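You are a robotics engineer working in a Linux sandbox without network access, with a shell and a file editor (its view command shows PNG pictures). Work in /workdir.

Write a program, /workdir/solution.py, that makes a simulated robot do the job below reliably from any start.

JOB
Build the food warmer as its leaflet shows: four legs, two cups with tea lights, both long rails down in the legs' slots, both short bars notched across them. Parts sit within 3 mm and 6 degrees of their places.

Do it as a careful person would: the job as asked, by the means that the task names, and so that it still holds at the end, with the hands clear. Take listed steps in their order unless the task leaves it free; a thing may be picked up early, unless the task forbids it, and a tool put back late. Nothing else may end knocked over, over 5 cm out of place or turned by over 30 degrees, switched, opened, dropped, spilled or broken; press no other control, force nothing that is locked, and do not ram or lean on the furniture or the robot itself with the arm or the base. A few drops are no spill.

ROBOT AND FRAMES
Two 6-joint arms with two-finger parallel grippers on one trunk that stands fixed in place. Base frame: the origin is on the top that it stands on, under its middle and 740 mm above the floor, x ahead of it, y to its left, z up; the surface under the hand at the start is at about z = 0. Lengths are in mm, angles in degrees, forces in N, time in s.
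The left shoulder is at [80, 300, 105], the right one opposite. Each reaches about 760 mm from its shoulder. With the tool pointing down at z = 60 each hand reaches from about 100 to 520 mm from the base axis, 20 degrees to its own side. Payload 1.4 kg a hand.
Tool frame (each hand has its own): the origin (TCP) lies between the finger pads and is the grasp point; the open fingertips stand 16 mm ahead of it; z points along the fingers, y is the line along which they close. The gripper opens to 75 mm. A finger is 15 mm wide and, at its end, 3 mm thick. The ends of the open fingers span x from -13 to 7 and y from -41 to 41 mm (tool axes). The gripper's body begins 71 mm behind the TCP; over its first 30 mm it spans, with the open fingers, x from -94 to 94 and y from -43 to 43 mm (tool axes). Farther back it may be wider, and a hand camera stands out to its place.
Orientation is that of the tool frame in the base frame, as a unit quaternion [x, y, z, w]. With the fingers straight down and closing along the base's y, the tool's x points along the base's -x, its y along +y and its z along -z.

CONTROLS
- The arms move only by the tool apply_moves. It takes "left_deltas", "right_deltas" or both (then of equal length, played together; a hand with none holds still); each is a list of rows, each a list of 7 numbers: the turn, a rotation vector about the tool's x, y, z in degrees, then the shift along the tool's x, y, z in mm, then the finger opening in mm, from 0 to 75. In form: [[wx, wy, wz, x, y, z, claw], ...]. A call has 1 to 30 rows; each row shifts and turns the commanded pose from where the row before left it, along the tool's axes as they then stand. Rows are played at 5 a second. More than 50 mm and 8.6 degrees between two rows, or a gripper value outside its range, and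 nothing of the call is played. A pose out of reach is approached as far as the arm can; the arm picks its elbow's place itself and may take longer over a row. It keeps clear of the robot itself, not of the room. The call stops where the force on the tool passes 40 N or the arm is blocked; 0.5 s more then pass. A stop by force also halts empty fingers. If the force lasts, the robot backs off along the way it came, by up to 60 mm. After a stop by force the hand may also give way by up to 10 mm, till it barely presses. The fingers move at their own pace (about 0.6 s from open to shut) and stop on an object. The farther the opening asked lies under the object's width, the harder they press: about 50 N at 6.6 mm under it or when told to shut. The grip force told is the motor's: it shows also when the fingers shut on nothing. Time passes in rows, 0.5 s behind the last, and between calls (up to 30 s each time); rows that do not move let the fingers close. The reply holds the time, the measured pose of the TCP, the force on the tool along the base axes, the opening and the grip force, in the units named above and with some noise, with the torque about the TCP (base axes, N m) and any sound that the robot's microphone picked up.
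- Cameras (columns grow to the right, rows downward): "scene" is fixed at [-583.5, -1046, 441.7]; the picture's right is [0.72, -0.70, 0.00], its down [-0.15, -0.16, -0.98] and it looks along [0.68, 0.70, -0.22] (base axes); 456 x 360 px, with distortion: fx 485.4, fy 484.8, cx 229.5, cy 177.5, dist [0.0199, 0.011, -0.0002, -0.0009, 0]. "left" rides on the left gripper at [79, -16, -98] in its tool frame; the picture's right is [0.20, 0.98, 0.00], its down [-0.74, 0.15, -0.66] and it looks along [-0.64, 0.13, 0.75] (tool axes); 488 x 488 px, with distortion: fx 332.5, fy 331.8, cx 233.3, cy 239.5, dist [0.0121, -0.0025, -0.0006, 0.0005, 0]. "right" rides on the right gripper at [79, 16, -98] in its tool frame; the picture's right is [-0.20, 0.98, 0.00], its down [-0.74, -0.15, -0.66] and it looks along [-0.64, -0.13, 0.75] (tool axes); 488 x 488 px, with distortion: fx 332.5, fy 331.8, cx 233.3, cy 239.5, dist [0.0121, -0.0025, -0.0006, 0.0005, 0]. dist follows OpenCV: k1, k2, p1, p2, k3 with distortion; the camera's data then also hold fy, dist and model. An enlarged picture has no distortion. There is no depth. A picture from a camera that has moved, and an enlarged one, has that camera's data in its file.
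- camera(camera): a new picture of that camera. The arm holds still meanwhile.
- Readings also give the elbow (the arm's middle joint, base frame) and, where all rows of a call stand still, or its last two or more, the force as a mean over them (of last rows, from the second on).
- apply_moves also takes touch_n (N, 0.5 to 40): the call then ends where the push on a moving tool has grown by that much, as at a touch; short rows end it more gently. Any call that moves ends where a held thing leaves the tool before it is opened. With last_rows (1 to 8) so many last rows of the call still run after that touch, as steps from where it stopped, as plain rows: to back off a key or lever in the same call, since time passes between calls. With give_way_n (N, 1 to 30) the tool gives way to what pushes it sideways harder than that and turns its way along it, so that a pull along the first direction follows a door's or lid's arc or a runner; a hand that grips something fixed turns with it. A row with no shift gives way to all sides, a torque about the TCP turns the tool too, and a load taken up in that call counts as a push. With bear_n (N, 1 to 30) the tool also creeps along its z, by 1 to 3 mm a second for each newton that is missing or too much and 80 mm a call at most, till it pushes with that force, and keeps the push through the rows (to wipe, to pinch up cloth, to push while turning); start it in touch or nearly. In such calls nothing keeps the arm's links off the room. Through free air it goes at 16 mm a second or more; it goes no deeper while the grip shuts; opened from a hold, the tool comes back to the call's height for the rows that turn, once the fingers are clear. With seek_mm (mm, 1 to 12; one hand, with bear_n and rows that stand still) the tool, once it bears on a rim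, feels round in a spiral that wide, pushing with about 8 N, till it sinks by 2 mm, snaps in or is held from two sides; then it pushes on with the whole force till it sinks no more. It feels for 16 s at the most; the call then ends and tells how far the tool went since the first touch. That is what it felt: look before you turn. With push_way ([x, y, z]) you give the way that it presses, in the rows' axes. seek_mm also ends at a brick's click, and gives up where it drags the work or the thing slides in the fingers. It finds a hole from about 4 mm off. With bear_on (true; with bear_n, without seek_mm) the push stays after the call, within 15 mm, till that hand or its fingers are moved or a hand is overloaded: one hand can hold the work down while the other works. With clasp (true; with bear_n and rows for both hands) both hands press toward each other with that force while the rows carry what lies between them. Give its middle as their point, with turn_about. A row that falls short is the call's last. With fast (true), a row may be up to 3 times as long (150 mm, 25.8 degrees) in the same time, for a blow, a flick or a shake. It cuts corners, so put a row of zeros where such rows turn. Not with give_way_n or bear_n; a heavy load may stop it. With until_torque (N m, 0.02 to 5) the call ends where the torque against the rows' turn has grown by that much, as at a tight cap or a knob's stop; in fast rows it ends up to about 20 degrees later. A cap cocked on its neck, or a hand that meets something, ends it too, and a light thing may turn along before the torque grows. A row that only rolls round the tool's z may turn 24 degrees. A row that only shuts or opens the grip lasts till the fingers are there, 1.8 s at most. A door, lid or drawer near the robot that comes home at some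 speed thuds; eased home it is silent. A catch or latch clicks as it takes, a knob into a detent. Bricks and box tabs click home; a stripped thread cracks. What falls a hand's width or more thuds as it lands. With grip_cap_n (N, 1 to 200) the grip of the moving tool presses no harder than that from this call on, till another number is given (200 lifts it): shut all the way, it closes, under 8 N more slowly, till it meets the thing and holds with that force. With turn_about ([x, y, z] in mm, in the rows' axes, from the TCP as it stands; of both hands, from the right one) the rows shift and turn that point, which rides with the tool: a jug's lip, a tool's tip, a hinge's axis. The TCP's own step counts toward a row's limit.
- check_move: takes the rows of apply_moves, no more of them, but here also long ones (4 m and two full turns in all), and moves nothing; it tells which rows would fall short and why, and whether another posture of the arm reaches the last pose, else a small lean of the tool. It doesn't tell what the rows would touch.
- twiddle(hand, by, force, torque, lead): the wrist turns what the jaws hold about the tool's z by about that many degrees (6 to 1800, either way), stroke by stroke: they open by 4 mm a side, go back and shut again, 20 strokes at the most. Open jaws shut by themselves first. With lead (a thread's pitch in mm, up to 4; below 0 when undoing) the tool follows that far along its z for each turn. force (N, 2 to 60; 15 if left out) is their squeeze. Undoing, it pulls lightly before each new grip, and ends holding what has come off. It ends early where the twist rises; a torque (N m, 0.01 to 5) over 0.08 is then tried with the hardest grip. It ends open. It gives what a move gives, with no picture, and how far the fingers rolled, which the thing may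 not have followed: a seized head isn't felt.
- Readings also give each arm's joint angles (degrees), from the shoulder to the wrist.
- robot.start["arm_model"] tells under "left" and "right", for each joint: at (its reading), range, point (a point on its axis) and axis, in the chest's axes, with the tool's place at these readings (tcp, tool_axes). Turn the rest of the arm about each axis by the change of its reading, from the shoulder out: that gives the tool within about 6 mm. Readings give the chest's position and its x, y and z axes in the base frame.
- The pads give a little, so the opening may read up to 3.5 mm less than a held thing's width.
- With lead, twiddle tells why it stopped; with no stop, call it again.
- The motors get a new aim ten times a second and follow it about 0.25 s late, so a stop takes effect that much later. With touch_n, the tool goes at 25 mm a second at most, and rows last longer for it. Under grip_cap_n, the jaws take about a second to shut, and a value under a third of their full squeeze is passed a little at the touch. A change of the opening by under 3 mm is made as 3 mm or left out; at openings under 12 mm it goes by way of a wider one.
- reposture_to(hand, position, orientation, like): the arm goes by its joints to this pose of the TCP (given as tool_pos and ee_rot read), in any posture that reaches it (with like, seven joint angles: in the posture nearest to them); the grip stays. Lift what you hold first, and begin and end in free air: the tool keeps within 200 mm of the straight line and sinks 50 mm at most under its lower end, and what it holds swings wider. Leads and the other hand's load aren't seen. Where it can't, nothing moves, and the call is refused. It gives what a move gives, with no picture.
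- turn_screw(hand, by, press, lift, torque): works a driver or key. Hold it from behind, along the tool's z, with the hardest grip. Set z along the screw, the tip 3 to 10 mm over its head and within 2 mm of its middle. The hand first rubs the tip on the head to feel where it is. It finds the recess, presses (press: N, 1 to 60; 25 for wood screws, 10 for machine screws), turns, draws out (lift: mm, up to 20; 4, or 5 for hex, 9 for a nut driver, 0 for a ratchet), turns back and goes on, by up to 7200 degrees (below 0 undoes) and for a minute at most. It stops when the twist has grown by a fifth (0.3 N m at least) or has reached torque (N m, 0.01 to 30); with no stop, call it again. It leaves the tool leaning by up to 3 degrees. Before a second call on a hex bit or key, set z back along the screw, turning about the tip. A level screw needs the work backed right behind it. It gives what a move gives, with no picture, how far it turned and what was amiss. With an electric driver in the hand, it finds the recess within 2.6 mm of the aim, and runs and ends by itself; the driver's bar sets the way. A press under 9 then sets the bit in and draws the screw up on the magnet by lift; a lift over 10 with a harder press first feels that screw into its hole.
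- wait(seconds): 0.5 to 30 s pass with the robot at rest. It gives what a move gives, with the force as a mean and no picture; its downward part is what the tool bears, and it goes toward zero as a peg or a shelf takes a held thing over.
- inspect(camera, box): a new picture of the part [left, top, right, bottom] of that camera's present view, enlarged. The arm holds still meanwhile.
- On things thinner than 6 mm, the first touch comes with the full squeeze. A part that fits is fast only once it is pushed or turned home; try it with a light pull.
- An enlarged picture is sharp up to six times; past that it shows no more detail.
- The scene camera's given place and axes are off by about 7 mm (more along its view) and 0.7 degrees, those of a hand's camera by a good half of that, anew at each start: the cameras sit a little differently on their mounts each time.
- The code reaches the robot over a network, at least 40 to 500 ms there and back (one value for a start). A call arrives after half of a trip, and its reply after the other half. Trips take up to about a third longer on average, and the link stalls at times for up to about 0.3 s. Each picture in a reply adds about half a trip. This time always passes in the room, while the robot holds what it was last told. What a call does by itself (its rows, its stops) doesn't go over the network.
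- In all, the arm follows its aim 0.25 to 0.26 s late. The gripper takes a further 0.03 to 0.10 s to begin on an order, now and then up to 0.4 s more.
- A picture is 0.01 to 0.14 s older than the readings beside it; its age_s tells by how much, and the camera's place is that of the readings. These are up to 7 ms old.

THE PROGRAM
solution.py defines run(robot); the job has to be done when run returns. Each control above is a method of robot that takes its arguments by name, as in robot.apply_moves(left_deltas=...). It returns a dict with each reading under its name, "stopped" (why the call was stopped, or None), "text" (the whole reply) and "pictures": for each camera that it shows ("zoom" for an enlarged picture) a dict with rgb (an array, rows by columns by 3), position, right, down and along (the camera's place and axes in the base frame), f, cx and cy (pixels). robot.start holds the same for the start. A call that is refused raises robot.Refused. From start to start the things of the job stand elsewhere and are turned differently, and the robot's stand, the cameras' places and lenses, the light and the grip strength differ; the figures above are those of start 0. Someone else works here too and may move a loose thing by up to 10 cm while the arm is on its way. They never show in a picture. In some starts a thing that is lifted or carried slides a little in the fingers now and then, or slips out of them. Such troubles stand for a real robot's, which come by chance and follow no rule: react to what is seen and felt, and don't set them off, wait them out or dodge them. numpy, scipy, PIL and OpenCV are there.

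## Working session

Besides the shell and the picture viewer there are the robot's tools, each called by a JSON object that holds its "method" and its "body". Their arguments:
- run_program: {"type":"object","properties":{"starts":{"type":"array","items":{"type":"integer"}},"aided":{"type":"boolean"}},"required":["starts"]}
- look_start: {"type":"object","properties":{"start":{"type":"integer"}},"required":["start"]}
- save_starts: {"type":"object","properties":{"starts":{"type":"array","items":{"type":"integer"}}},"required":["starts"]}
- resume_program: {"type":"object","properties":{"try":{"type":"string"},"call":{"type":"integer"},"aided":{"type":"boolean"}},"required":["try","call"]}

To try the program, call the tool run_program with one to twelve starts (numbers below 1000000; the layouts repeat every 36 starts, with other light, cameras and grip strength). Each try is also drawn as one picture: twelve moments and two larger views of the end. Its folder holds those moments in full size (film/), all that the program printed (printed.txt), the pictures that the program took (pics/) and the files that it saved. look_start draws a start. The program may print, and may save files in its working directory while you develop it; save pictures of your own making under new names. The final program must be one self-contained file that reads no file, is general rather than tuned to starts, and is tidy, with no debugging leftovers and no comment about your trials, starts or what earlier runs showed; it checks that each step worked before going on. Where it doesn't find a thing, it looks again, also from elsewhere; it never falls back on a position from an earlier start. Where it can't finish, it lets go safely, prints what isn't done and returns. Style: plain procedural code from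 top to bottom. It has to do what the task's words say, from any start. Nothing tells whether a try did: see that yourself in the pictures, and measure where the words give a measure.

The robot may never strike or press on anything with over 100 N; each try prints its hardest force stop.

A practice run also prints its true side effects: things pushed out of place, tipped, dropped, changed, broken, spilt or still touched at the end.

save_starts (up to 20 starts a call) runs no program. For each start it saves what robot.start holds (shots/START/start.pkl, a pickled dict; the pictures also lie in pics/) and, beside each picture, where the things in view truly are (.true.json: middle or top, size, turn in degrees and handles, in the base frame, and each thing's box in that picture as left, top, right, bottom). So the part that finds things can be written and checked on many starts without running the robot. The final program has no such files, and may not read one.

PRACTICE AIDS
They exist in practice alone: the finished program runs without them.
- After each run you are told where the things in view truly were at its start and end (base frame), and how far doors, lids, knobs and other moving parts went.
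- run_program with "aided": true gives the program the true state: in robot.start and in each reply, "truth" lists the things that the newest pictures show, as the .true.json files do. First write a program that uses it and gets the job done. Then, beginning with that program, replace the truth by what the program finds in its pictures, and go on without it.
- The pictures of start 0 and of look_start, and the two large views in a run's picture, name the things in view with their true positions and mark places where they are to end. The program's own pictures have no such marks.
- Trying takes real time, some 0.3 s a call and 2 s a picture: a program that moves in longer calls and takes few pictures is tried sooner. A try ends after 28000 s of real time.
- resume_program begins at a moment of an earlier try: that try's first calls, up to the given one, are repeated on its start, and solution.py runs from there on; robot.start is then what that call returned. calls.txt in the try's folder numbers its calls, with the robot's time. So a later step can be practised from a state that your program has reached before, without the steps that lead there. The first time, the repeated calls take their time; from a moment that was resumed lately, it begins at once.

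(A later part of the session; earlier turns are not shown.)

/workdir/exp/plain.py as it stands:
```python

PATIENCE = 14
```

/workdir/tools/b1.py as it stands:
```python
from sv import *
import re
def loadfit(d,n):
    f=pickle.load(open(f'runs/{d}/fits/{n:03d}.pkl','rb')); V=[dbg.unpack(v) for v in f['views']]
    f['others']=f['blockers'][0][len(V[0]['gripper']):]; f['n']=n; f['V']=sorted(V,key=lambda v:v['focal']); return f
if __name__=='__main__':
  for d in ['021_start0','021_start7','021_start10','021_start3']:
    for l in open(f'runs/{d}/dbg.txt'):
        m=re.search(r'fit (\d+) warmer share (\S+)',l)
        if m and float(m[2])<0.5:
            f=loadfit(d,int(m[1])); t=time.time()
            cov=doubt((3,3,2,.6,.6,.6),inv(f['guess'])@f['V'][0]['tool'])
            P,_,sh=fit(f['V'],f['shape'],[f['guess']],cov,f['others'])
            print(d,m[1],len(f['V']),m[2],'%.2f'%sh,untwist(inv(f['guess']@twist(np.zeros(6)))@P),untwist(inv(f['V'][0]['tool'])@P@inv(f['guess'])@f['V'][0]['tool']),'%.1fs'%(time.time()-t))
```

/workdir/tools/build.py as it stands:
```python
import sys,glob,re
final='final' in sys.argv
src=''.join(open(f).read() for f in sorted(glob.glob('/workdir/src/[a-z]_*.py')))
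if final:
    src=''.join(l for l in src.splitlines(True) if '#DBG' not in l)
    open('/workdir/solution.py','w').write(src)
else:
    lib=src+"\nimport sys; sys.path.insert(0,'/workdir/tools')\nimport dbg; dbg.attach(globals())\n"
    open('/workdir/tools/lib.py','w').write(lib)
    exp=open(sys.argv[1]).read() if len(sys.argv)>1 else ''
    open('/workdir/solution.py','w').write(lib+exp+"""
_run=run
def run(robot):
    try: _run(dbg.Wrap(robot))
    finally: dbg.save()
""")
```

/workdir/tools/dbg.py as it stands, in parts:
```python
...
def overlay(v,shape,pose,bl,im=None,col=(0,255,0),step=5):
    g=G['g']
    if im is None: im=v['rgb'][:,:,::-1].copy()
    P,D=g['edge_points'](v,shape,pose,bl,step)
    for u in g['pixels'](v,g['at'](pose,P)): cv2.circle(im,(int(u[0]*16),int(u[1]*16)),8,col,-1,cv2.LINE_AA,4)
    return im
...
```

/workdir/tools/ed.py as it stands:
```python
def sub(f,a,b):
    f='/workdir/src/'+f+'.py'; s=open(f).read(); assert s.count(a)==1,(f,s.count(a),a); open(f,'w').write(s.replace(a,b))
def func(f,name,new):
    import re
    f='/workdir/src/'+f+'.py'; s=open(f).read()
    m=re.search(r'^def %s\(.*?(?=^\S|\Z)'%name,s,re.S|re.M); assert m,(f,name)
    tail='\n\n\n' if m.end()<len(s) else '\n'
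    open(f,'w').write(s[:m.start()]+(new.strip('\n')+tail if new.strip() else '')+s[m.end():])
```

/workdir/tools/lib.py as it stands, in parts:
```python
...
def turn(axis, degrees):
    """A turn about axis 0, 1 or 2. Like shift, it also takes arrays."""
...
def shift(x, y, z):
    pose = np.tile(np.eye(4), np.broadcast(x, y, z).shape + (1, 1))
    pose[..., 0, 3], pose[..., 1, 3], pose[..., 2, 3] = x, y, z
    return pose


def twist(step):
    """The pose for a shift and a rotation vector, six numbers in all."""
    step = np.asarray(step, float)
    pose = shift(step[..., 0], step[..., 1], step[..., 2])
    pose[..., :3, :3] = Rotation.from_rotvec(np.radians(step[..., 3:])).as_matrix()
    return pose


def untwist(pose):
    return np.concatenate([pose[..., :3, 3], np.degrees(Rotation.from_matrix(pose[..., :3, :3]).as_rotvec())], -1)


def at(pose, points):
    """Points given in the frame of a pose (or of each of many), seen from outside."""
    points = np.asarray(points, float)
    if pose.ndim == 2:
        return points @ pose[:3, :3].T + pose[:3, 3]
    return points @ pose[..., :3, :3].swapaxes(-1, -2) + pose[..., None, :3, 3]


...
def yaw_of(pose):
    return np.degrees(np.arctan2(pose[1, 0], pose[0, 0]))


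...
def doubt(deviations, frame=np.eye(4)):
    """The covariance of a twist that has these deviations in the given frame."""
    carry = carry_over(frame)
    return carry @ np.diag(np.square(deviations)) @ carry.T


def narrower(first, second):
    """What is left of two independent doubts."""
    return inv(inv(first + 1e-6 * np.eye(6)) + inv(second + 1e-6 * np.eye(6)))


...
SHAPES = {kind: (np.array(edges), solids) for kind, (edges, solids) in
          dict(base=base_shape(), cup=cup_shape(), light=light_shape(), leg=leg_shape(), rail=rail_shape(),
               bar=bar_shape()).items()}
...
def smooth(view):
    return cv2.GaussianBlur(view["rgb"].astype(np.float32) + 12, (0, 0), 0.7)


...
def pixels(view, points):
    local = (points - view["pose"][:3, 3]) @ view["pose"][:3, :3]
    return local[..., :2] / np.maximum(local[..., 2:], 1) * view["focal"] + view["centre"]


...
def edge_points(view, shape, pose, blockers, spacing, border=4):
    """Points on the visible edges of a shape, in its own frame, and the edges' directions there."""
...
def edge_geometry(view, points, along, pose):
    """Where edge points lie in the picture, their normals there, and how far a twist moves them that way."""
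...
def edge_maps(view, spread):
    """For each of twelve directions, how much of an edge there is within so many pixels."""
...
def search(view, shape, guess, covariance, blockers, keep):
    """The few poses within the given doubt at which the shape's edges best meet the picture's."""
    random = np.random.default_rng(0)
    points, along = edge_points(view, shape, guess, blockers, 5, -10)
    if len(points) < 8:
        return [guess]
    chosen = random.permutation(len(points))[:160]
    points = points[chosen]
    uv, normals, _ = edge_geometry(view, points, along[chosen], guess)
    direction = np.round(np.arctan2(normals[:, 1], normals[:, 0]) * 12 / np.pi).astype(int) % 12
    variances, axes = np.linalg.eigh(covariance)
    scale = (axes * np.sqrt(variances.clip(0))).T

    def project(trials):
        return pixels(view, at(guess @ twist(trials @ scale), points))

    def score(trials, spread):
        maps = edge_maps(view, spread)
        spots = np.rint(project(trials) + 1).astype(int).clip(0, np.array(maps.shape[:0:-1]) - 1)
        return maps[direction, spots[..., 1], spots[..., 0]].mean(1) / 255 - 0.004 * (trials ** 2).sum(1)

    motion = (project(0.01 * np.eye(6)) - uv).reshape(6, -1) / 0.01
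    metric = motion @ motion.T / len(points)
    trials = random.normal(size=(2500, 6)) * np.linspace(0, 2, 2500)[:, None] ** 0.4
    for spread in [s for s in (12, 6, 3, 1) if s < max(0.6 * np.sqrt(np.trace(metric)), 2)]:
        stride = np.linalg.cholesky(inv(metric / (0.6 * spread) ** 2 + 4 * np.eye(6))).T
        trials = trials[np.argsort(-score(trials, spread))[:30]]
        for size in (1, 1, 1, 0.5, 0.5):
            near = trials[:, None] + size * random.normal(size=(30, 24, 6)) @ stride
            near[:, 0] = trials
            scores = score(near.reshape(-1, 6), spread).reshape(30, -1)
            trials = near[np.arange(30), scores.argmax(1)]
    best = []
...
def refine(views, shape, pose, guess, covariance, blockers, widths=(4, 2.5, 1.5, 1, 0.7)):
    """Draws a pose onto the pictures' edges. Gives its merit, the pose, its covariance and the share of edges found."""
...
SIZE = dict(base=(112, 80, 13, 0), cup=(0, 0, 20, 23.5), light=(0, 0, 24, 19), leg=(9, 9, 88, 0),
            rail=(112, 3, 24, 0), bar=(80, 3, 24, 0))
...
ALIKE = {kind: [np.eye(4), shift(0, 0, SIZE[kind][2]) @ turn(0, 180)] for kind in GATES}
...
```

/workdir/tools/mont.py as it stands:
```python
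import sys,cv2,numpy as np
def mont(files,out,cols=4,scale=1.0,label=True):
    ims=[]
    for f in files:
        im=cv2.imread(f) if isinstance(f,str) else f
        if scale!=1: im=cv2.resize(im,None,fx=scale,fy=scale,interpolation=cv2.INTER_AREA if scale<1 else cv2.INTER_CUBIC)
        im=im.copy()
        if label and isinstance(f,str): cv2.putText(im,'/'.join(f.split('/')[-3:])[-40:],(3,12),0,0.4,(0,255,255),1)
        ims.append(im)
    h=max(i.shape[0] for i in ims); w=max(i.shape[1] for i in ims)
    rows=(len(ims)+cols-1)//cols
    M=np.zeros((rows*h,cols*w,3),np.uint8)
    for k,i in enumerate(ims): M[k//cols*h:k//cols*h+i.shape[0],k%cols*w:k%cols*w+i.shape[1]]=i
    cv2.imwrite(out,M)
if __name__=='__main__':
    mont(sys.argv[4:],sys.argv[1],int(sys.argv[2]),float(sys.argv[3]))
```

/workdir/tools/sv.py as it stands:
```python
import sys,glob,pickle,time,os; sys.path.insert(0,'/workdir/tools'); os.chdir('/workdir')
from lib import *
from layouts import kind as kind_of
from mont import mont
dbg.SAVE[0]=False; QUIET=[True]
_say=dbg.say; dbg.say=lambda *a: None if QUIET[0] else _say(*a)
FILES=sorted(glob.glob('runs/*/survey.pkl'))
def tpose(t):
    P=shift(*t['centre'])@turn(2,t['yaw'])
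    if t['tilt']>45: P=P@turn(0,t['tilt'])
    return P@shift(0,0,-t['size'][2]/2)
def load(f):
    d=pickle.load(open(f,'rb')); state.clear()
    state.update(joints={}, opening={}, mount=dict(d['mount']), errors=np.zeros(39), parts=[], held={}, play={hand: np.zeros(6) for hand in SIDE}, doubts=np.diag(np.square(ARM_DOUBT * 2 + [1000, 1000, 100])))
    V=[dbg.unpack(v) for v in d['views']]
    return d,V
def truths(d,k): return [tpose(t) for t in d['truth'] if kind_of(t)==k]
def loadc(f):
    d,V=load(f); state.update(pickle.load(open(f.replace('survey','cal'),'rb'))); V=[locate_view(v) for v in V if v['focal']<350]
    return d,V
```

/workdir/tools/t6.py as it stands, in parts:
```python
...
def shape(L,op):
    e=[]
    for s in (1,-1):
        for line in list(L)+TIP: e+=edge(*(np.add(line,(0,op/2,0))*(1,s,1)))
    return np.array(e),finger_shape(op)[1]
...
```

View /workdir/pics/m.png

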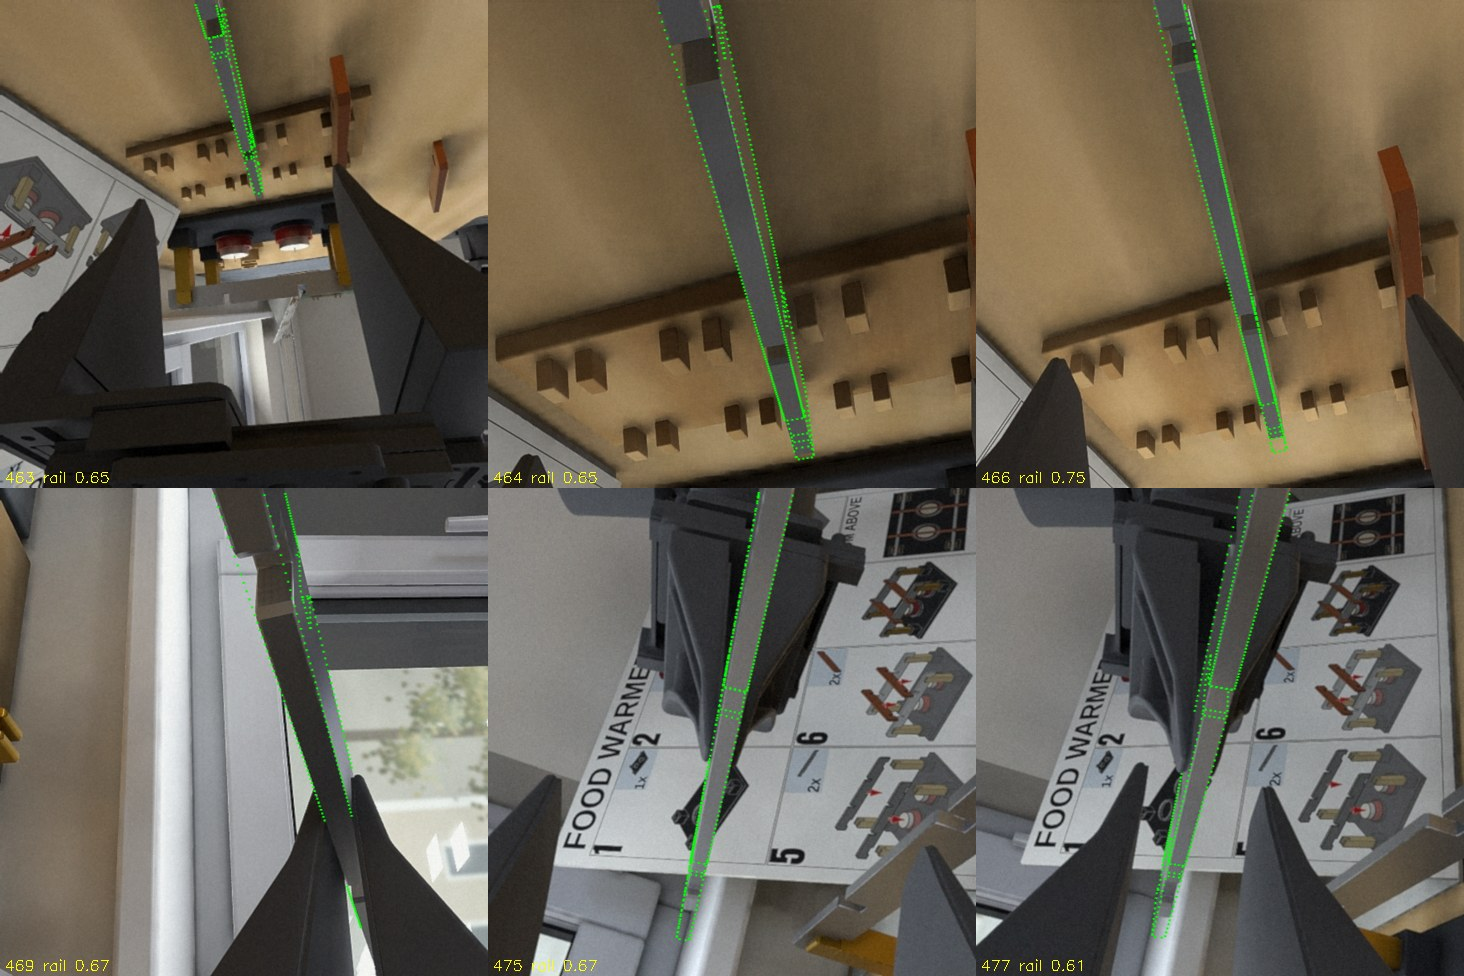

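```bash
cd /workdir; grep "t1[67][0-9]$" runs/02[24]_start*/dbg.txt | grep -v candidate | cut -c6-120; cat src/b_models.py | sed -n 1,100p
```

```text
024_start1/dbg.txt:[788 1497s] sight 0.65 rail(378,-281) e[ 1.  5. -1.] y0 t178
024_start1/dbg.txt:[793 1522s] sight 0.75 rail(379,-281) e[2. 5. 1.] y1 t175
024_start1/dbg.txt:[796 1531s] sight 0.64 rail(379,-278) e[2. 8. 2.] y1 t176
024_start11/dbg.txt:[363  830s] sight 0.56 rail(290,112) e[ 3.  3. -3.] y0 t179
024_start12/dbg.txt:[265  635s] sight 0.55 leg(365,223) e[-7.  6.  1.] y-86 t179
024_start13/dbg.txt:[ 92  360s] sight 0.05 cup(58,-146) e[-6. -3.  1.] y0 t178
024_start15/dbg.txt:[511 1141s] sight 0.74 bar(180,-55) e[ 1. -4. -3.] y-1 t177
024_start15/dbg.txt:[540 1192s] sight 0.70 bar(192,126) e[ 12. -12.  -0.] y-2 t171
024_start15/dbg.txt:[558 1229s] sight 0.68 bar(183,-54) e[ 4. -3. -4.] y-1 t170
024_start15/dbg.txt:[564 1245s] sight 0.58 bar(192,-68) e[ 13. -17.  -4.] y-1 t163
024_start6/dbg.txt:[164  469s] sight 0.05 light(205,-14) e[ 5. -2.  4.] y0 t179
024_start8/dbg.txt:[590 1234s] sight 0.71 bar(132,-89) e[  5. -15.  -7.] y-1 t168
024_start9/dbg.txt:[443  966s] sight 0.49 rail(503,38) e[16.  4. 11.] y-1 t178
024_start9/dbg.txt:[447  977s] sight 0.52 rail(503,38) e[16.  4. 11.] y-1 t175
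024_start9/dbg.txt:[466 1008s] sight 0.53 rail(505,40) e[ 12. -16.   2.] y5 t179
024_start9/dbg.txt:[517 1088s] sight 0.50 rail(496,31) e[ 9. -3. 18.] y-2 t174
024_start9/dbg.txt:[523 1104s] sight 0.51 rail(497,32) e[10. -2. 14.] y-4 t162
024_start9/dbg.txt:[529 1118s] sight 0.25 rail(500,43) e[  7. -13.  19.] y5 t165


# ---------------------------------------------------------------- the shapes of parts and fingers

def edge(start, end, radius=0, outward=(0, 0, 0)):
    """With a radius it is the outline of a rounded edge, which shows only toward the outward side."""
    return [np.r_[start, end, radius, outward]]


def loop(points):
    return [e for a, b in zip(points, np.roll(points, -1, 0)) for e in edge(a, b)]


def circle(radius, z, centre=(0, 0)):
    return loop(rim(radius * 1.001, z, 48, centre))


def square(half, z, centre=(0, 0)):
    return loop([(centre[0] + a * half, centre[1] + b * half, z) for a, b in CORNERS])


def base_shape():
    edges, solids = [], [box((-111, -79, 1), (111, 79, 12)), box((-109, -77, 0), (109, 77, 13))]
    for s in (1, -1):
        edges += edge((-109, s * 77, 10), (109, s * 77, 10), 3, (0, s * 0.7, 0.7))
        edges += edge((s * 109, -77, 10), (s * 109, 77, 10), 3, (s * 0.7, 0, 0.7))
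        edges += circle(27.1, 19.1, (s * 40, 0)) + circle(24.3, 19.1, (s * 40, 0))
    for x, y in np.multiply(CORNERS, (90, 56)):
        edges += square(13.73, 35, (x, y)) + square(9.55, 35, (x, y))
        for a, b in np.multiply(CORNERS, 13.73):
            edges += edge((x + a, y + b, 16), (x + a, y + b, 35))
        solids.append(box((x - 13.73, y - 13.73, 13), (x + 13.73, y + 13.73, 35)))
    return edges, solids


def cup_shape():
    return circle(23.5, 20) + circle(20.77, 20) + circle(23.5, 1.3), [drum(23.4, 1.3, 19.9, count=32)]


def light_shape():
    """The wick counts several times over, since it alone tells which way up the light is."""
    wick = edge((0, 0, 25), (0, 0, 30), 0.72) + edge((0, 0, 30), (0, 0, 25), 0.72)
    return circle(19, 23.7) + circle(18.3, 24) + circle(19, 0.65) + 4 * wick, [drum(18.95, 0.65, 23.6, count=32)]


def leg_shape():
    """The short edges count several times over, since they tell the distance better than the rounded long ones."""
    edges, solids = 4 * square(8.78, 2) + 2 * square(8.78, 73.9), [box((-8.78, -8.78, 2), (8.78, 8.78, 73.9))]
    for a, b in np.multiply(CORNERS, 8.78):
        edges += edge((a, b, 2), (a, b, 86.5)) + edge((a, 0.418 * b, 73.9), (a, 0.418 * b, 86.5))
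    for side in (6.23, -6.23):
        foot, neck, top = ([(a * x, side + b * y, z) for a, b in CORNERS] for x, y, z in
                           ((8.78, 2.55, 73.9), (8.78, 2.55, 86.5), (7.5, 1.27, 88)))
        edges += loop(neck) + loop(top)
        solids.append(hull(foot + neck + top))
    return edges, solids


def strip_shape(half_outline, blocks):
    """A flat part 6 mm thick, from half of its outline and the blocks (x0, x1, z0, z1) that fill that half."""
    outline = half_outline + [(-x, z) for x, z in half_outline[::-1]]
    edges = [e for y in (3, -3) for e in loop([(x, y, z) for x, z in outline])]
    edges += [e for x, z in outline for e in edge((x, -3, z), (x, 3, z))]
    return edges, [box((s * x0, -3, z0), (s * x1, 3, z1)) for x0, x1, z0, z1 in blocks for s in (1, -1)]


def rail_shape():
    outline = [(78.4, 0), (80, 1.6), (80, 4), (100, 4), (100, 1.6), (101.6, 0), (112, 0), (112, 20.2), (108.2, 24),
               (46.7, 24), (45.7, 23), (45.7, 11.6), (38.3, 11.6), (38.3, 23), (37.3, 24)]
    return strip_shape(outline, [(0, 37.3, 0, 24), (0, 78.4, 0, 11.6), (46.7, 108.2, 4, 24), (101.6, 112, 0, 20.2)])


def bar_shape():
    outline = [(51.1, 0), (52.3, 1.2), (52.3, 12.4), (59.7, 12.4), (59.7, 1.2), (60.9, 0), (80, 0), (80, 20.2), (76.2, 24)]
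    return strip_shape(outline, [(0, 51.1, 0, 24), (0, 76.2, 12.4, 24), (60.9, 80, 0, 20.2)])


def finger_shape(opening):
    """The edges of both fingers, and the solids of the gripper that its camera sees, in the tool frame."""
    lines = [((7.36, -0.06, 4), (7.26, 3.25, -50)), ((7.5, 3.28, 12), (7.43, 6.66, -7)),
             ((7.69, 7.57, -13), (7.81, 21.17, -46)), ((-17.15, 0.04, 0), (-54.72, 2.49, -42))]
    lines += [((6.25, 0.6, 16), (6.25, 1.9, 16))] * 3
    edges, solids = [], [box((-94, -44, -85), (6, 44, -63))]
    for s in (1, -1):
        for line in lines:
            edges += edge(*(np.add(line, (0, opening / 2, 0)) * (1, s, 1)))
        solids += placed(FINGER[s], shift(0, s * opening / 2, 0))
    return np.array(edges), solids


def finger_solids(s):
    levels = [(15, -4, 0, 2.5), (-10, -25, 0.8, 6.5), (-46, -58, 2.7, 20), (-62, -94, 3.5, 22)]
    rings = [[(x, s * y, z) for x in (back, 7) for y in (inner, outer)] for z, back, inner, outer in levels]
    return [hull(a + b) for a, b in zip(rings, rings[1:])]


FINGER = {s: finger_solids(s) for s in (1, -1)}
SHAPES = {kind: (np.array(edges), solids) for kind, (edges, solids) in
          dict(base=base_shape(), cup=cup_shape(), light=light_shape(), leg=leg_shape(), rail=rail_shape(),
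               bar=bar_shape()).items()}
```

```bash
cd /workdir; cat > tools/t13.py <<'E'
import sys; sys.path.insert(0,'/workdir/tools')
from b1 import *
import glob, lib
def fitm(views,shape,guesses,cov,others):
    views=[dict(v,image=smooth(v),maps={}) for v in views]; blockers=[v['gripper']+list(others) for v in views]
    results=[(0,g,cov/25,0,g) for g in guesses]
    for c,view in enumerate(views):
        results=[refine(views[:c+1],shape,s,g,cov,blockers)+(g,) for _,p,sp,_,g in results for s in search(view,shape,p,narrower(25*sp,2*cov),blockers[c],1+4//len(results))]
        results=sorted(results,key=lambda r:-r[0])[:2]
    return results[0]
KINDS=sys.argv[1].split(',')
for d in sorted(glob.glob('runs/02[24]_start*'))[int(sys.argv[2])::2]:
    name=d[5:]; L=open(d+'/dbg.txt').readlines(); cnt=0
    for i,l in enumerate(L):
        m=re.search(r'sight (\S+) (\w+)\S+ .* t(\d+)',l)
        if m and m[2] in KINDS and not 40<int(m[3])<140 and float(m[1])>0.4:
            n=int(re.search(r'fit (\d+)',L[i-1])[1]); f1=loadfit(name,n-1); f2=loadfit(name,n); k=m[2]
            if f1['kind']!=k or f2['res'][0][2,3]>60 or (name=='024_start9' and n>352): continue
            cnt+=1
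            if k=='leg' and cnt%3 and int(m[3])<90: continue
            P=f2['res'][0]; top=at(P,(0,0,SIZE[k][2] if P[2,2]>0 else 0)); g=shift(*top-(0,0,SIZE[k][2]))@turn(2,yaw_of(P))
            lean=1.5 if k=='leg' else 0.4; fr=shift(0,0,SIZE[k][2]/2); yaw=4*min(30/SIZE[k][0],1)
            out=[]
            for A in ALIKE[k][:2]:
                r=fitm(f1['V'],SHAPES[k],[g@A],doubt((4,4,2,lean,1.5,yaw),fr),f1['others'])
                r=fitm(f2['V'],SHAPES[k],[r[1]],doubt((1.5,1.5,2,lean,1.5,min(yaw,3)),fr),f2['others']); out.append(r)
            print(name,n,k,'old t%s'%m[3],'merit %.0f %.0f ratio %.2f share %.2f %.2f'%(out[0][0],out[1][0],out[1][0]/out[0][0],out[0][3],out[1][3]),'roll %.1f z %.1f'%(np.degrees(np.arcsin(out[0][1][2,1])),out[0][1][2,3]),flush=True)
E
(python tools/t13.py rail,bar 0 > /tmp/a.txt & python tools/t13.py rail,bar 1 > /tmp/b.txt; wait); cat /tmp/a.txt /tmp/b.txt > /tmp/c.txt; wc -l /tmp/c.txt; sort -k10 -n -r /tmp/c.txt | head -24; awk '{print $10}' /tmp/c.txt | sort -n | awk '{a[NR]=$1} END{print a[int(NR*.1)],a[int(NR*.5)],a[int(NR*.9)]}'; sort -k12 -n /tmp/c.txt | head -6; awk '$15>1.5||$15<-1.5' /tmp/c.txt
```

```text
156 /tmp/c.txt
024_start1 464 rail old t178 merit 182 224 ratio 1.23 share 0.58 0.64 roll 0.6 z 2.6
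024_start1 468 rail old t176 merit 199 227 ratio 1.14 share 0.57 0.62 roll 0.1 z 4.3
024_start8 441 bar old t152 merit 213 226 ratio 1.06 share 0.70 0.69 roll 1.0 z -3.4
024_start1 466 rail old t175 merit 242 247 ratio 1.02 share 0.67 0.69 roll 0.1 z 5.2
024_start15 412 bar old t20 merit 301 291 ratio 0.97 share 0.80 0.78 roll -0.4 z -4.4
024_start8 407 bar old t168 merit 259 244 ratio 0.94 share 0.70 0.64 roll -0.8 z -3.8
024_start8 405 bar old t5 merit 239 224 ratio 0.94 share 0.72 0.66 roll -0.5 z -5.8
024_start2 390 bar old t6 merit 259 240 ratio 0.93 share 0.76 0.69 roll 0.6 z -6.9
022_start7 303 bar old t4 merit 223 206 ratio 0.93 share 0.69 0.64 roll -0.4 z -4.8
024_start8 439 bar old t29 merit 280 256 ratio 0.92 share 0.77 0.73 roll 0.7 z -4.3
024_start13 468 bar old t2 merit 249 228 ratio 0.92 share 0.74 0.67 roll -0.1 z -0.1
022_start7 305 bar old t1 merit 261 239 ratio 0.92 share 0.71 0.63 roll -0.7 z -3.4
022_start3 295 bar old t2 merit 174 157 ratio 0.91 share 0.76 0.69 roll -1.3 z -1.8
024_start15 378 bar old t177 merit 207 187 ratio 0.90 share 0.71 0.63 roll -0.3 z -4.4
024_start8 443 bar old t28 merit 265 237 ratio 0.89 share 0.74 0.67 roll 1.6 z -6.9
024_start12 458 bar old t2 merit 222 196 ratio 0.88 share 0.68 0.61 roll -0.5 z 7.2
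024_start8 437 bar old t32 merit 186 162 ratio 0.87 share 0.62 0.56 roll -1.3 z -4.9
024_start8 433 bar old t21 merit 290 254 ratio 0.87 share 0.74 0.66 roll 0.2 z -4.1
024_start6 482 bar old t1 merit 307 268 ratio 0.87 share 0.78 0.68 roll -0.3 z -1.6
024_start2 376 bar old t2 merit 252 218 ratio 0.87 share 0.70 0.61 roll -0.5 z 4.7
024_start13 454 bar old t1 merit 286 248 ratio 0.87 share 0.76 0.64 roll -0.4 z 4.7
024_start1 445 rail old t4 merit 169 146 ratio 0.87 share 0.67 0.68 roll 1.5 z 11.2
022_start0 294 bar old t1 merit 233 204 ratio 0.87 share 0.71 0.62 roll 0.3 z 4.1
024_start5 345 bar old t1 merit 254 218 ratio 0.86 share 0.71 0.62 roll -0.3 z -1.0
0.39 0.72 0.87
022_start14 268 rail old t1 merit 202 -23 ratio -0.11 share 0.56 0.26 roll -0.5 z 7.8
024_start1 468 rail old t176 merit 199 227 ratio 1.14 share 0.57 0.62 roll 0.1 z 4.3
024_start1 464 rail old t178 merit 182 224 ratio 1.23 share 0.58 0.64 roll 0.6 z 2.6
022_start7 256 rail old t7 merit 215 86 ratio 0.40 share 0.60 0.41 roll 0.1 z 1.4
024_start4 351 rail old t1 merit 245 98 ratio 0.40 share 0.60 0.42 roll 0.7 z 2.9
024_start9 352 rail old t14 merit 198 2 ratio 0.01 share 0.60 0.29 roll -0.2 z -1.6
024_start5 305 rail old t4 merit 272 147 ratio 0.54 share 0.74 0.53 roll 2.1 z 5.0
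024_start5 307 rail old t4 merit 307 140 ratio 0.46 share 0.75 0.51 roll 2.5 z 6.3
024_start8 443 bar old t28 merit 265 237 ratio 0.89 share 0.74 0.67 roll 1.6 z -6.9
024_start13 406 rail old t2 merit 225 185 ratio 0.82 share 0.85 0.79 roll -1.8 z 0.8
```

```bash
cd /workdir; cat > tools/t14.py <<'E'
import sys; sys.argv=['',"none",'0']
from t13 import *
from mont import mont
ims=[]
for name,n in (('024_start1',464),('024_start8',441)):
    f1=loadfit(name,n-1); f2=loadfit(name,n); k=f2['kind']
    P=f2['res'][0]; top=at(P,(0,0,SIZE[k][2] if P[2,2]>0 else 0)); g=shift(*top-(0,0,SIZE[k][2]))@turn(2,yaw_of(P)); fr=shift(0,0,12)
    r=fitm(f1['V'],SHAPES[k],[g],doubt((4,4,2,.4,1.5,1),fr),f1['others']); ims.append(dbg.overlay(f1['V'][0],SHAPES[k],r[1],[]))
    r=fitm(f2['V'],SHAPES[k],[r[1]],doubt((1.5,1.5,2,.4,1.5,1),fr),f2['others']); ims.append(dbg.overlay(f2['V'][1],SHAPES[k],r[1],[])); ims.append(f2['V'][1]['rgb'][:,:,::-1].copy())
    print(untwist(inv(g)@r[1]),r[1][:3,3])
mont(ims,'pics/m.png',3)
E
python tools/t14.py
```

```text
[ 1.03  0.03 -1.44  0.57 -0.59 -0.1 ] [ 378.06 -280.33    2.58]
[-0.15  4.56  7.65  0.95  0.58 -0.38] [127.44 -93.94  -3.35]
```

View /workdir/pics/m.png

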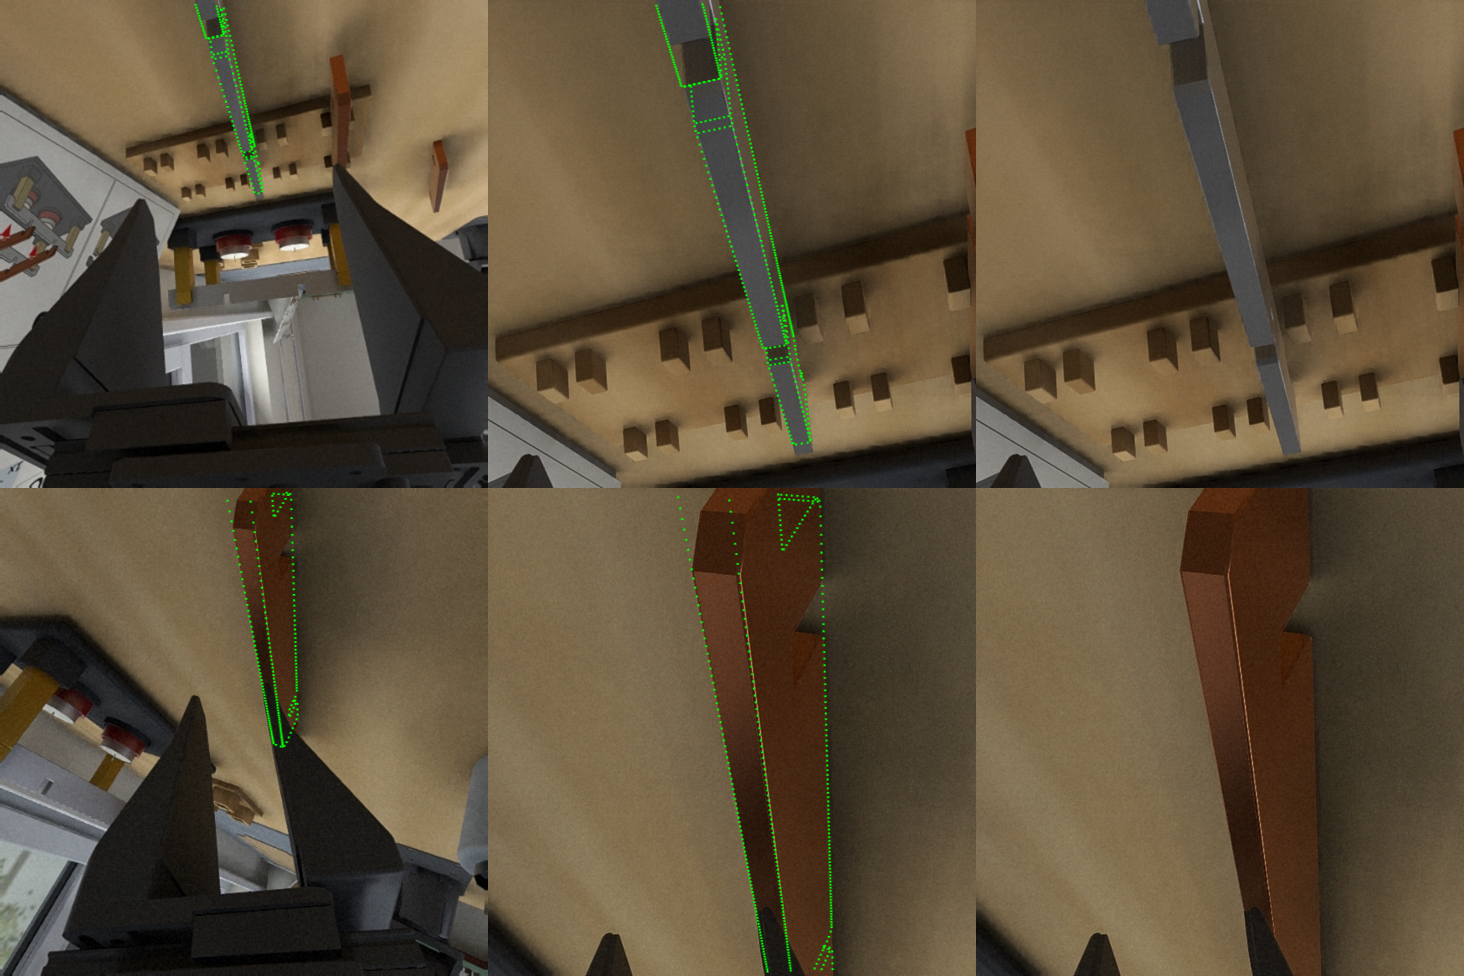

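```bash
cd /workdir; cat > tools/t15.py <<'E'
import sys; part=int(sys.argv[1]); sys.argv=['',"none",'0']
from t13 import *
def variant(k,cross,short):
    E,S=SHAPES[k]; d=E[:,3:6]-E[:,:3]; c=np.abs(d[:,1])>5; s=~c&(np.abs(d[:,2])>3)
    return np.r_[E[~c&~s],np.tile(E[c],(cross,1)),np.tile(E[s],(short,1))],S
VAR=[(1,1),(3,1),(3,2),(5,2)]
C=[]
for d in sorted(glob.glob('runs/02[24]_start*'))[part::2]:
    name=d[5:]; L=open(d+'/dbg.txt').readlines(); last=-9
    for i,l in enumerate(L):
        m=re.search(r'sight (\S+) (\w+)\S+ .* t(\d+)',l)
        if m and m[2] in ('rail','bar') and not 40<int(m[3])<140 and float(m[1])>0.4:
            n=int(re.search(r'fit (\d+)',L[i-1])[1])
            if n==last+2 and name!='024_start1': continue
            last=n; f1=loadfit(name,n-1); f2=loadfit(name,n); k=m[2]
            if f1['kind']!=k or f2['res'][0][2,3]>60 or (name=='024_start9' and n>352): continue
            P=f2['res'][0]; top=at(P,(0,0,24 if P[2,2]>0 else 0)); g=shift(*top-(0,0,24))@turn(2,yaw_of(P)); fr=shift(0,0,12); yaw=8*30/SIZE[k][0]
            def run(S,g,A=np.eye(4)):
                r=fitm(f1['V'],S,[g@A],doubt((8,8,4,.4,1.5,yaw),fr),f1['others'])
                return fitm(f2['V'],S,[r[1]],doubt((1.5,1.5,2,.4,1.5,min(yaw,3)),fr),f2['others'])
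            R={v:[run(variant(k,*v),g@shift(x,2,0)) for x in (-9,0,9)] for v in VAR}
            ref=max(R[3,2],key=lambda r:r[0])[1]
            row=[]
            for v in VAR:
                e=[abs(at(inv(ref),r[1][:3,3])[0]) for r in R[v]]; fl=run(variant(k,*v),ref,ALIKE[k][1])
                row+=[sum(x>3 for x in e),fl[0]/max(r[0] for r in R[v]),max(R[v],key=lambda r:r[0])[3]]
            C.append(row); print(name,n,k,np.array(row),flush=True)
pickle.dump(C,open('/tmp/c%d.pkl'%part,'wb'))
E
(timeout 570 python tools/t15.py 0 > /tmp/a.txt & timeout 570 python tools/t15.py 1 > /tmp/b.txt; wait); cat /tmp/a.txt /tmp/b.txt | tr -d '[]' > /tmp/c.txt; python - <<'E'
import numpy as np
np.set_printoptions(precision=2,suppress=True,linewidth=170)
L=[l.split() for l in open('/tmp/c.txt')]; A=np.array([l[3:] for l in L],float); print(len(A)); print('wrong',A[:,0::3].sum(0)); print('flip',np.percentile(A[:,1::3],[50,90,100],axis=0)); print('share',np.percentile(A[:,2::3],[0,10,50],axis=0))
for l,a in zip(L,A):
    if a[6]+a[9]>0 or a[7]>0.9: print(*l[:3],a)
E
```

```text
84
wrong [43. 27. 31. 28.]
flip [[0.73 0.65 0.59 0.51]
 [0.88 0.82 0.77 0.78]
 [0.92 0.94 0.92 1.17]]
share [[0.67 0.62 0.63 0.59]
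 [0.69 0.68 0.67 0.66]
 [0.77 0.74 0.73 0.71]]
022_start0 294 bar [0.   0.88 0.71 0.   0.74 0.68 0.   0.73 0.69 1.   0.58 0.67]
024_start1 445 rail [0.   0.83 0.67 0.   0.68 0.63 0.   0.69 0.63 1.   0.45 0.63]
024_start1 464 rail [2.   0.88 0.71 1.   0.79 0.65 1.   0.73 0.63 0.   0.67 0.59]
024_start1 468 rail [2.   0.79 0.76 2.   0.69 0.74 2.   0.62 0.73 2.   0.58 0.71]
024_start12 404 rail [ 1.    0.45  0.67  0.    0.31  0.64  1.    0.3   0.63  1.   -0.33  0.6 ]
024_start12 481 bar [2.   0.72 0.69 0.   0.75 0.65 1.   0.49 0.67 0.   0.51 0.65]
024_start14 393 bar [0.   0.79 0.79 0.   0.76 0.77 1.   0.68 0.77 0.   0.64 0.76]
024_start2 390 bar [2.   0.92 0.77 2.   0.94 0.73 2.   0.89 0.71 2.   0.86 0.69]
024_start5 359 bar [1.   0.78 0.82 1.   0.72 0.81 1.   0.69 0.81 1.   0.65 0.8 ]
024_start8 405 bar [2.   0.86 0.77 2.   0.83 0.74 2.   0.77 0.72 2.   0.81 0.69]
024_start8 409 bar [1.   0.84 0.8  1.   0.85 0.77 1.   0.8  0.76 1.   0.79 0.74]
024_start8 433 bar [0.   0.91 0.78 0.   0.9  0.72 1.   0.91 0.69 0.   0.84 0.66]
024_start8 441 bar [2.   0.88 0.76 2.   0.92 0.71 2.   0.73 0.7  3.   1.17 0.67]
022_start10 232 rail [ 0.    0.56  0.75  1.    0.38  0.75  0.    0.42  0.74  1.   -0.09  0.74]
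022_start10 276 bar [1.   0.67 0.8  0.   0.64 0.78 1.   0.56 0.78 1.   0.53 0.77]
022_start10 294 bar [1.   0.74 0.79 0.   0.78 0.76 1.   0.68 0.77 1.   0.73 0.75]
022_start7 303 bar [2.   0.79 0.77 1.   0.79 0.75 2.   0.74 0.73 0.   0.71 0.73]
024_start11 306 rail [1.   0.53 0.74 0.   0.38 0.72 1.   0.38 0.71 0.   0.25 0.7 ]
024_start11 372 bar [2.   0.83 0.8  1.   0.81 0.79 2.   0.77 0.79 1.   0.75 0.78]
024_start13 452 bar [1.   0.88 0.76 1.   0.83 0.74 1.   0.77 0.73 1.   0.77 0.72]
024_start13 468 bar [2.   0.88 0.77 2.   0.92 0.76 2.   0.92 0.75 2.   0.85 0.74]
024_start15 346 rail [1.   0.51 0.71 2.   0.46 0.68 2.   0.4  0.67 2.   0.37 0.66]
024_start15 382 bar [1.   0.81 0.81 1.   0.74 0.81 1.   0.78 0.8  1.   0.81 0.8 ]
024_start15 394 bar [2.   0.78 0.83 2.   0.76 0.81 1.   0.68 0.82 2.   0.66 0.81]
024_start15 398 bar [1.   0.72 0.8  1.   0.64 0.79 1.   0.54 0.79 1.   0.48 0.78]
024_start6 480 bar [2.   0.85 0.8  1.   0.82 0.77 1.   0.76 0.77 1.   0.75 0.76]
```

```bash
cd /workdir; python - <<'E'
import sys; sys.path.insert(0,'tools')
from ed import *
sub('c_fit','uv, normals, _ = edge_geometry(view, points, along[chosen], guess)','_, normals, slopes = edge_geometry(view, points, along[chosen], guess)')
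sub('c_fit','''    def project(trials):
        return pixels(view, at(guess @ twist(trials @ scale), points))

    def score(trials, spread):
        maps = edge_maps(view, spread)
        spots = np.rint(project(trials) + 1).astype(int).clip(0, np.array(maps.shape[:0:-1]) - 1)
''','''    def score(trials, spread):
        maps, uv = edge_maps(view, spread), pixels(view, at(guess @ twist(trials @ scale), points))
        spots = np.rint(uv + 1).astype(int).clip(0, np.array(maps.shape[:0:-1]) - 1)
''')
sub('c_fit','''    motion = (project(0.01 * np.eye(6)) - uv).reshape(6, -1) / 0.01
    metric = motion @ motion.T / len(points)
''','''    metric = scale @ slopes.T @ slopes @ scale.T / len(points)
''')
sub('c_fit','max(0.6 * np.sqrt(np.trace(metric)), 2)','max(0.8 * np.sqrt(np.trace(metric)), 2)')
E
python tools/build.py exp/plain.py; sed -i 's/^VAR=.*/VAR=[(1,1),(2,2),(3,2)]/' tools/t15.py; cat > tools/t15s.py <<'E'
import numpy as np
np.set_printoptions(precision=2,suppress=True,linewidth=170)
L=[l.replace('[','').replace(']','').split() for f in 'ab' for l in open('/tmp/%s.txt'%f)]; A=np.array([l[3:] for l in L],float); print(len(A)); print('wrong',A[:,0::3].sum(0)); print('flip',np.percentile(A[:,1::3],[50,90,100],axis=0)); print('share',np.percentile(A[:,2::3],[0,10,50],axis=0))
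print([(l[0],l[1],int(a[-3])) for l,a in zip(L,A) if a[-3]>0])
E
(timeout 570 python tools/t15.py 0 > /tmp/a.txt & timeout 570 python tools/t15.py 1 > /tmp/b.txt; wait); python tools/t15s.py
```

```text
84
wrong [43. 31. 30.]
flip [[0.73 0.64 0.58]
 [0.87 0.79 0.78]
 [0.94 0.92 0.95]]
share [[0.67 0.65 0.63]
 [0.69 0.67 0.67]
 [0.76 0.74 0.73]]
[('024_start1', '464', 2), ('024_start1', '468', 2), ('024_start12', '404', 1), ('024_start12', '481', 1), ('024_start2', '390', 2), ('024_start5', '359', 1), ('024_start8', '405', 2), ('024_start8', '409', 1), ('024_start8', '441', 2), ('022_start10', '232', 1), ('022_start10', '276', 1), ('022_start7', '254', 1), ('022_start7', '303', 2), ('024_start11', '306', 1), ('024_start11', '372', 2), ('024_start13', '452', 1), ('024_start15', '346', 2), ('024_start15', '382', 1), ('024_start15', '390', 1), ('024_start15', '394', 1), ('024_start15', '398', 1), ('024_start6', '480', 1)]
```

```bash
cd /workdir; cat > tools/t16.py <<'E'
import sys; sys.argv=['',"none",'0']
from t13 import *
from mont import mont
def variant(k,cross,short):
    E,S=SHAPES[k]; d=E[:,3:6]-E[:,:3]; c=np.abs(d[:,1])>5; s=~c&(np.abs(d[:,2])>3)
    return np.r_[E[~c&~s],np.tile(E[c],(cross,1)),np.tile(E[s],(short,1))],S
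ims=[]
for name,n in (('024_start1',464),('024_start2',390),('024_start15',346),('024_start11',372),('022_start7',303),('024_start8',405)):
    f1=loadfit(name,n-1); f2=loadfit(name,n); k=f2['kind']; S=variant(k,3,2)
    P=f2['res'][0]; top=at(P,(0,0,SIZE[k][2] if P[2,2]>0 else 0)); g=shift(*top-(0,0,SIZE[k][2]))@turn(2,yaw_of(P)); fr=shift(0,0,12)
    print(name,n); best=None
    for V in (f1['V'],f2['V']):
        R=[fitm(V,S,[g@shift(x,0,0)],doubt((2,3,3,.4,1.5,1),fr),f1['others']) for x in range(-16,17,4)]
        print('  ',' '.join('%.0f:%.0f'%(untwist(inv(g)@r[1])[0],r[0]) for r in R))
    ims.append(dbg.overlay(f1['V'][0],SHAPES[k],max(R,key=lambda r:r[0])[1],[],step=12))
    for x in (-9,0,9):
        r=fitm(f1['V'],S,[g@shift(x,2,0)],doubt((8,8,4,.4,1.5,8*30/SIZE[k][0]),fr),f1['others']); print('     from',x,untwist(inv(g)@r[1]),'%.0f'%r[0])
mont(ims,'pics/m.png',3)
E
python tools/t16.py
```

```text
024_start1 464
   -9:100 -8:105 -6:106 -4:105 -0:73 2:69 8:73 12:69 14:67
   -6:247 -6:277 -5:291 -4:286 4:195 4:182 10:185 11:183 15:174
     from -9 [-5.09 -0.19  0.16  0.05 -3.24  0.17] 107
     from 0 [-0.97 -0.23 -0.31  0.11  0.04 -0.24] 73
     from 9 [-0.12 -0.29 -0.87  0.15 -0.19 -0.2 ] 73
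024_start2 390
   -16:68 -11:70 -7:76 -5:81 -0:78 4:69 5:69 11:64 16:57
   -11:222 -9:248 -5:272 -5:279 -1:270 4:239 5:229 7:200 13:181
     from -9 [-6.31 -0.22 -1.72  0.15  0.24 -0.23] 78
     from 0 [ 4.73 -0.27 -1.53  0.15  0.3  -0.13] 68
     from 9 [ 4.58 -0.28 -1.48  0.1   0.32 -0.11] 70
024_start15 346
   -10:57 -8:66 -1:102 -0:111 -0:113 6:63 7:65 10:64 11:41
   -7:202 -6:230 -0:304 -0:331 0:341 7:177 9:174 9:165 10:147
     from -9 [-0.11 -0.37 -0.17 -0.46 -0.27 -0.09] 112
     from 0 [ 6.72 -0.49 -1.27 -0.34  0.31 -0.12] 65
     from 9 [ 6.85 -0.49 -1.35 -0.33  0.28 -0.11] 66
024_start11 372
   -16:78 -11:74 -3:87 -2:91 -0:94 5:82 6:83 11:66 15:54
   -15:248 -1:268 -1:297 -0:311 0:316 5:270 6:266 10:223 13:188
     from -9 [-0.89 -0.4   1.31 -0.25 -0.88 -0.01] 92
     from 0 [ 5.11 -0.02 -1.18 -0.19  0.04  0.02] 83
     from 9 [ 5.54  0.03 -1.64 -0.21 -0.14 -0.01] 83
022_start7 303
   -14:56 -9:80 -8:81 -6:79 0:66 2:65 5:54 11:49 14:49
   -13:222 -7:291 -7:302 -6:301 -0:240 0:234 1:217 12:164 12:159
     from -9 [-6.58 -0.4   2.54 -0.03 -0.45 -0.11] 80
     from 0 [ 0.4  -0.08 -0.76  0.02  0.17 -0.22] 67
     from 9 [ 0.89 -0.01 -1.29  0.06 -0.02 -0.25] 62
024_start8 405
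   -14:73 -10:80 -8:84 -6:79 0:71 2:70 5:63 11:61 12:56
   -12:244 -9:276 -7:300 -7:302 -0:260 1:250 5:215 8:190 12:168
     from -9 [-7.59 -0.17 -0.02 -0.05  1.24  0.16] 81
     from 0 [-0.1  -0.16 -0.01 -0.05 -0.14 -0.09] 71
     from 9 [ 0.23 -0.12 -0.35 -0.07 -0.26 -0.1 ] 72
```

View /workdir/pics/m.png

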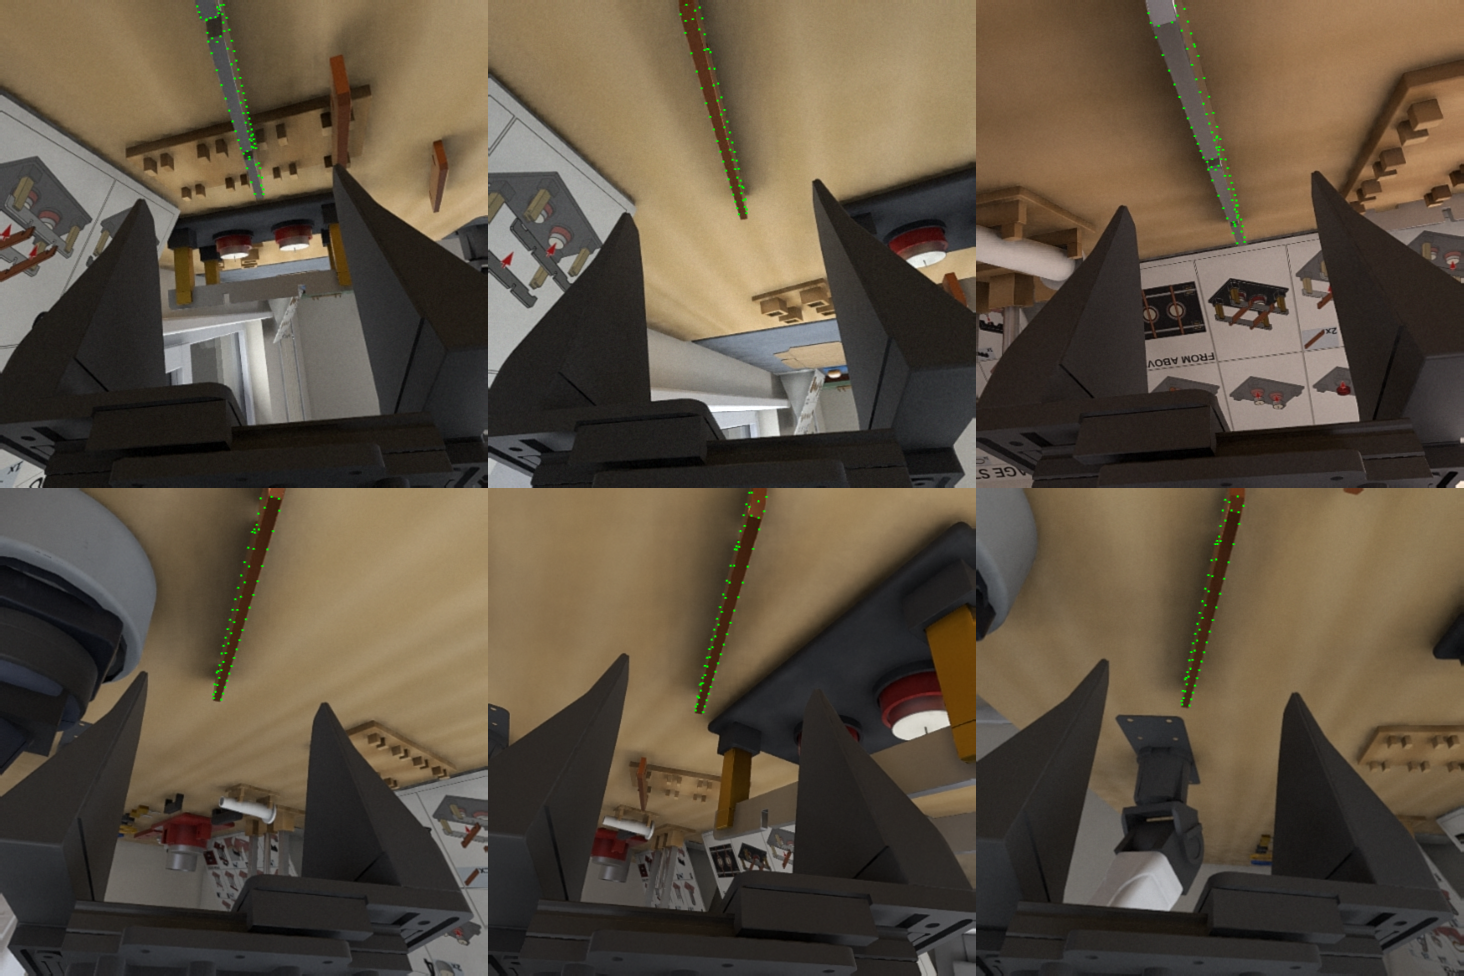

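```bash
cd /workdir; python - <<'E'
import sys; sys.path.insert(0,'tools')
from ed import *
sub('c_fit','edge_points(view, shape, guess, blockers, 5, -10)','edge_points(view, shape, guess, blockers, 5, -60)')
sub('c_fit','random.permutation(len(points))[:160]','random.permutation(len(points))[:220]')
E
python tools/build.py exp/plain.py; sed -i 's/^VAR=.*/VAR=[(1,1),(2,2),(3,2)]/' tools/t15.py; (timeout 570 python tools/t15.py 0 > /tmp/a.txt & timeout 570 python tools/t15.py 1 > /tmp/b.txt; wait); python tools/t15s.py
```

```text
84
wrong [61. 43. 29.]
flip [[0.69 0.61 0.56]
 [0.89 0.84 0.77]
 [1.14 1.23 0.9 ]]
share [[0.56 0.5  0.5 ]
 [0.68 0.67 0.66]
 [0.76 0.73 0.72]]
[('024_start1', '464', 2), ('024_start1', '468', 1), ('024_start12', '404', 2), ('024_start12', '481', 1), ('024_start2', '390', 2), ('024_start5', '359', 1), ('024_start8', '389', 1), ('024_start8', '409', 1), ('024_start8', '429', 1), ('024_start8', '441', 1), ('022_start10', '276', 1), ('022_start10', '294', 2), ('022_start7', '303', 2), ('024_start11', '306', 2), ('024_start13', '422', 1), ('024_start15', '346', 2), ('024_start15', '382', 1), ('024_start15', '394', 2), ('024_start15', '398', 1), ('024_start6', '480', 2)]
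```

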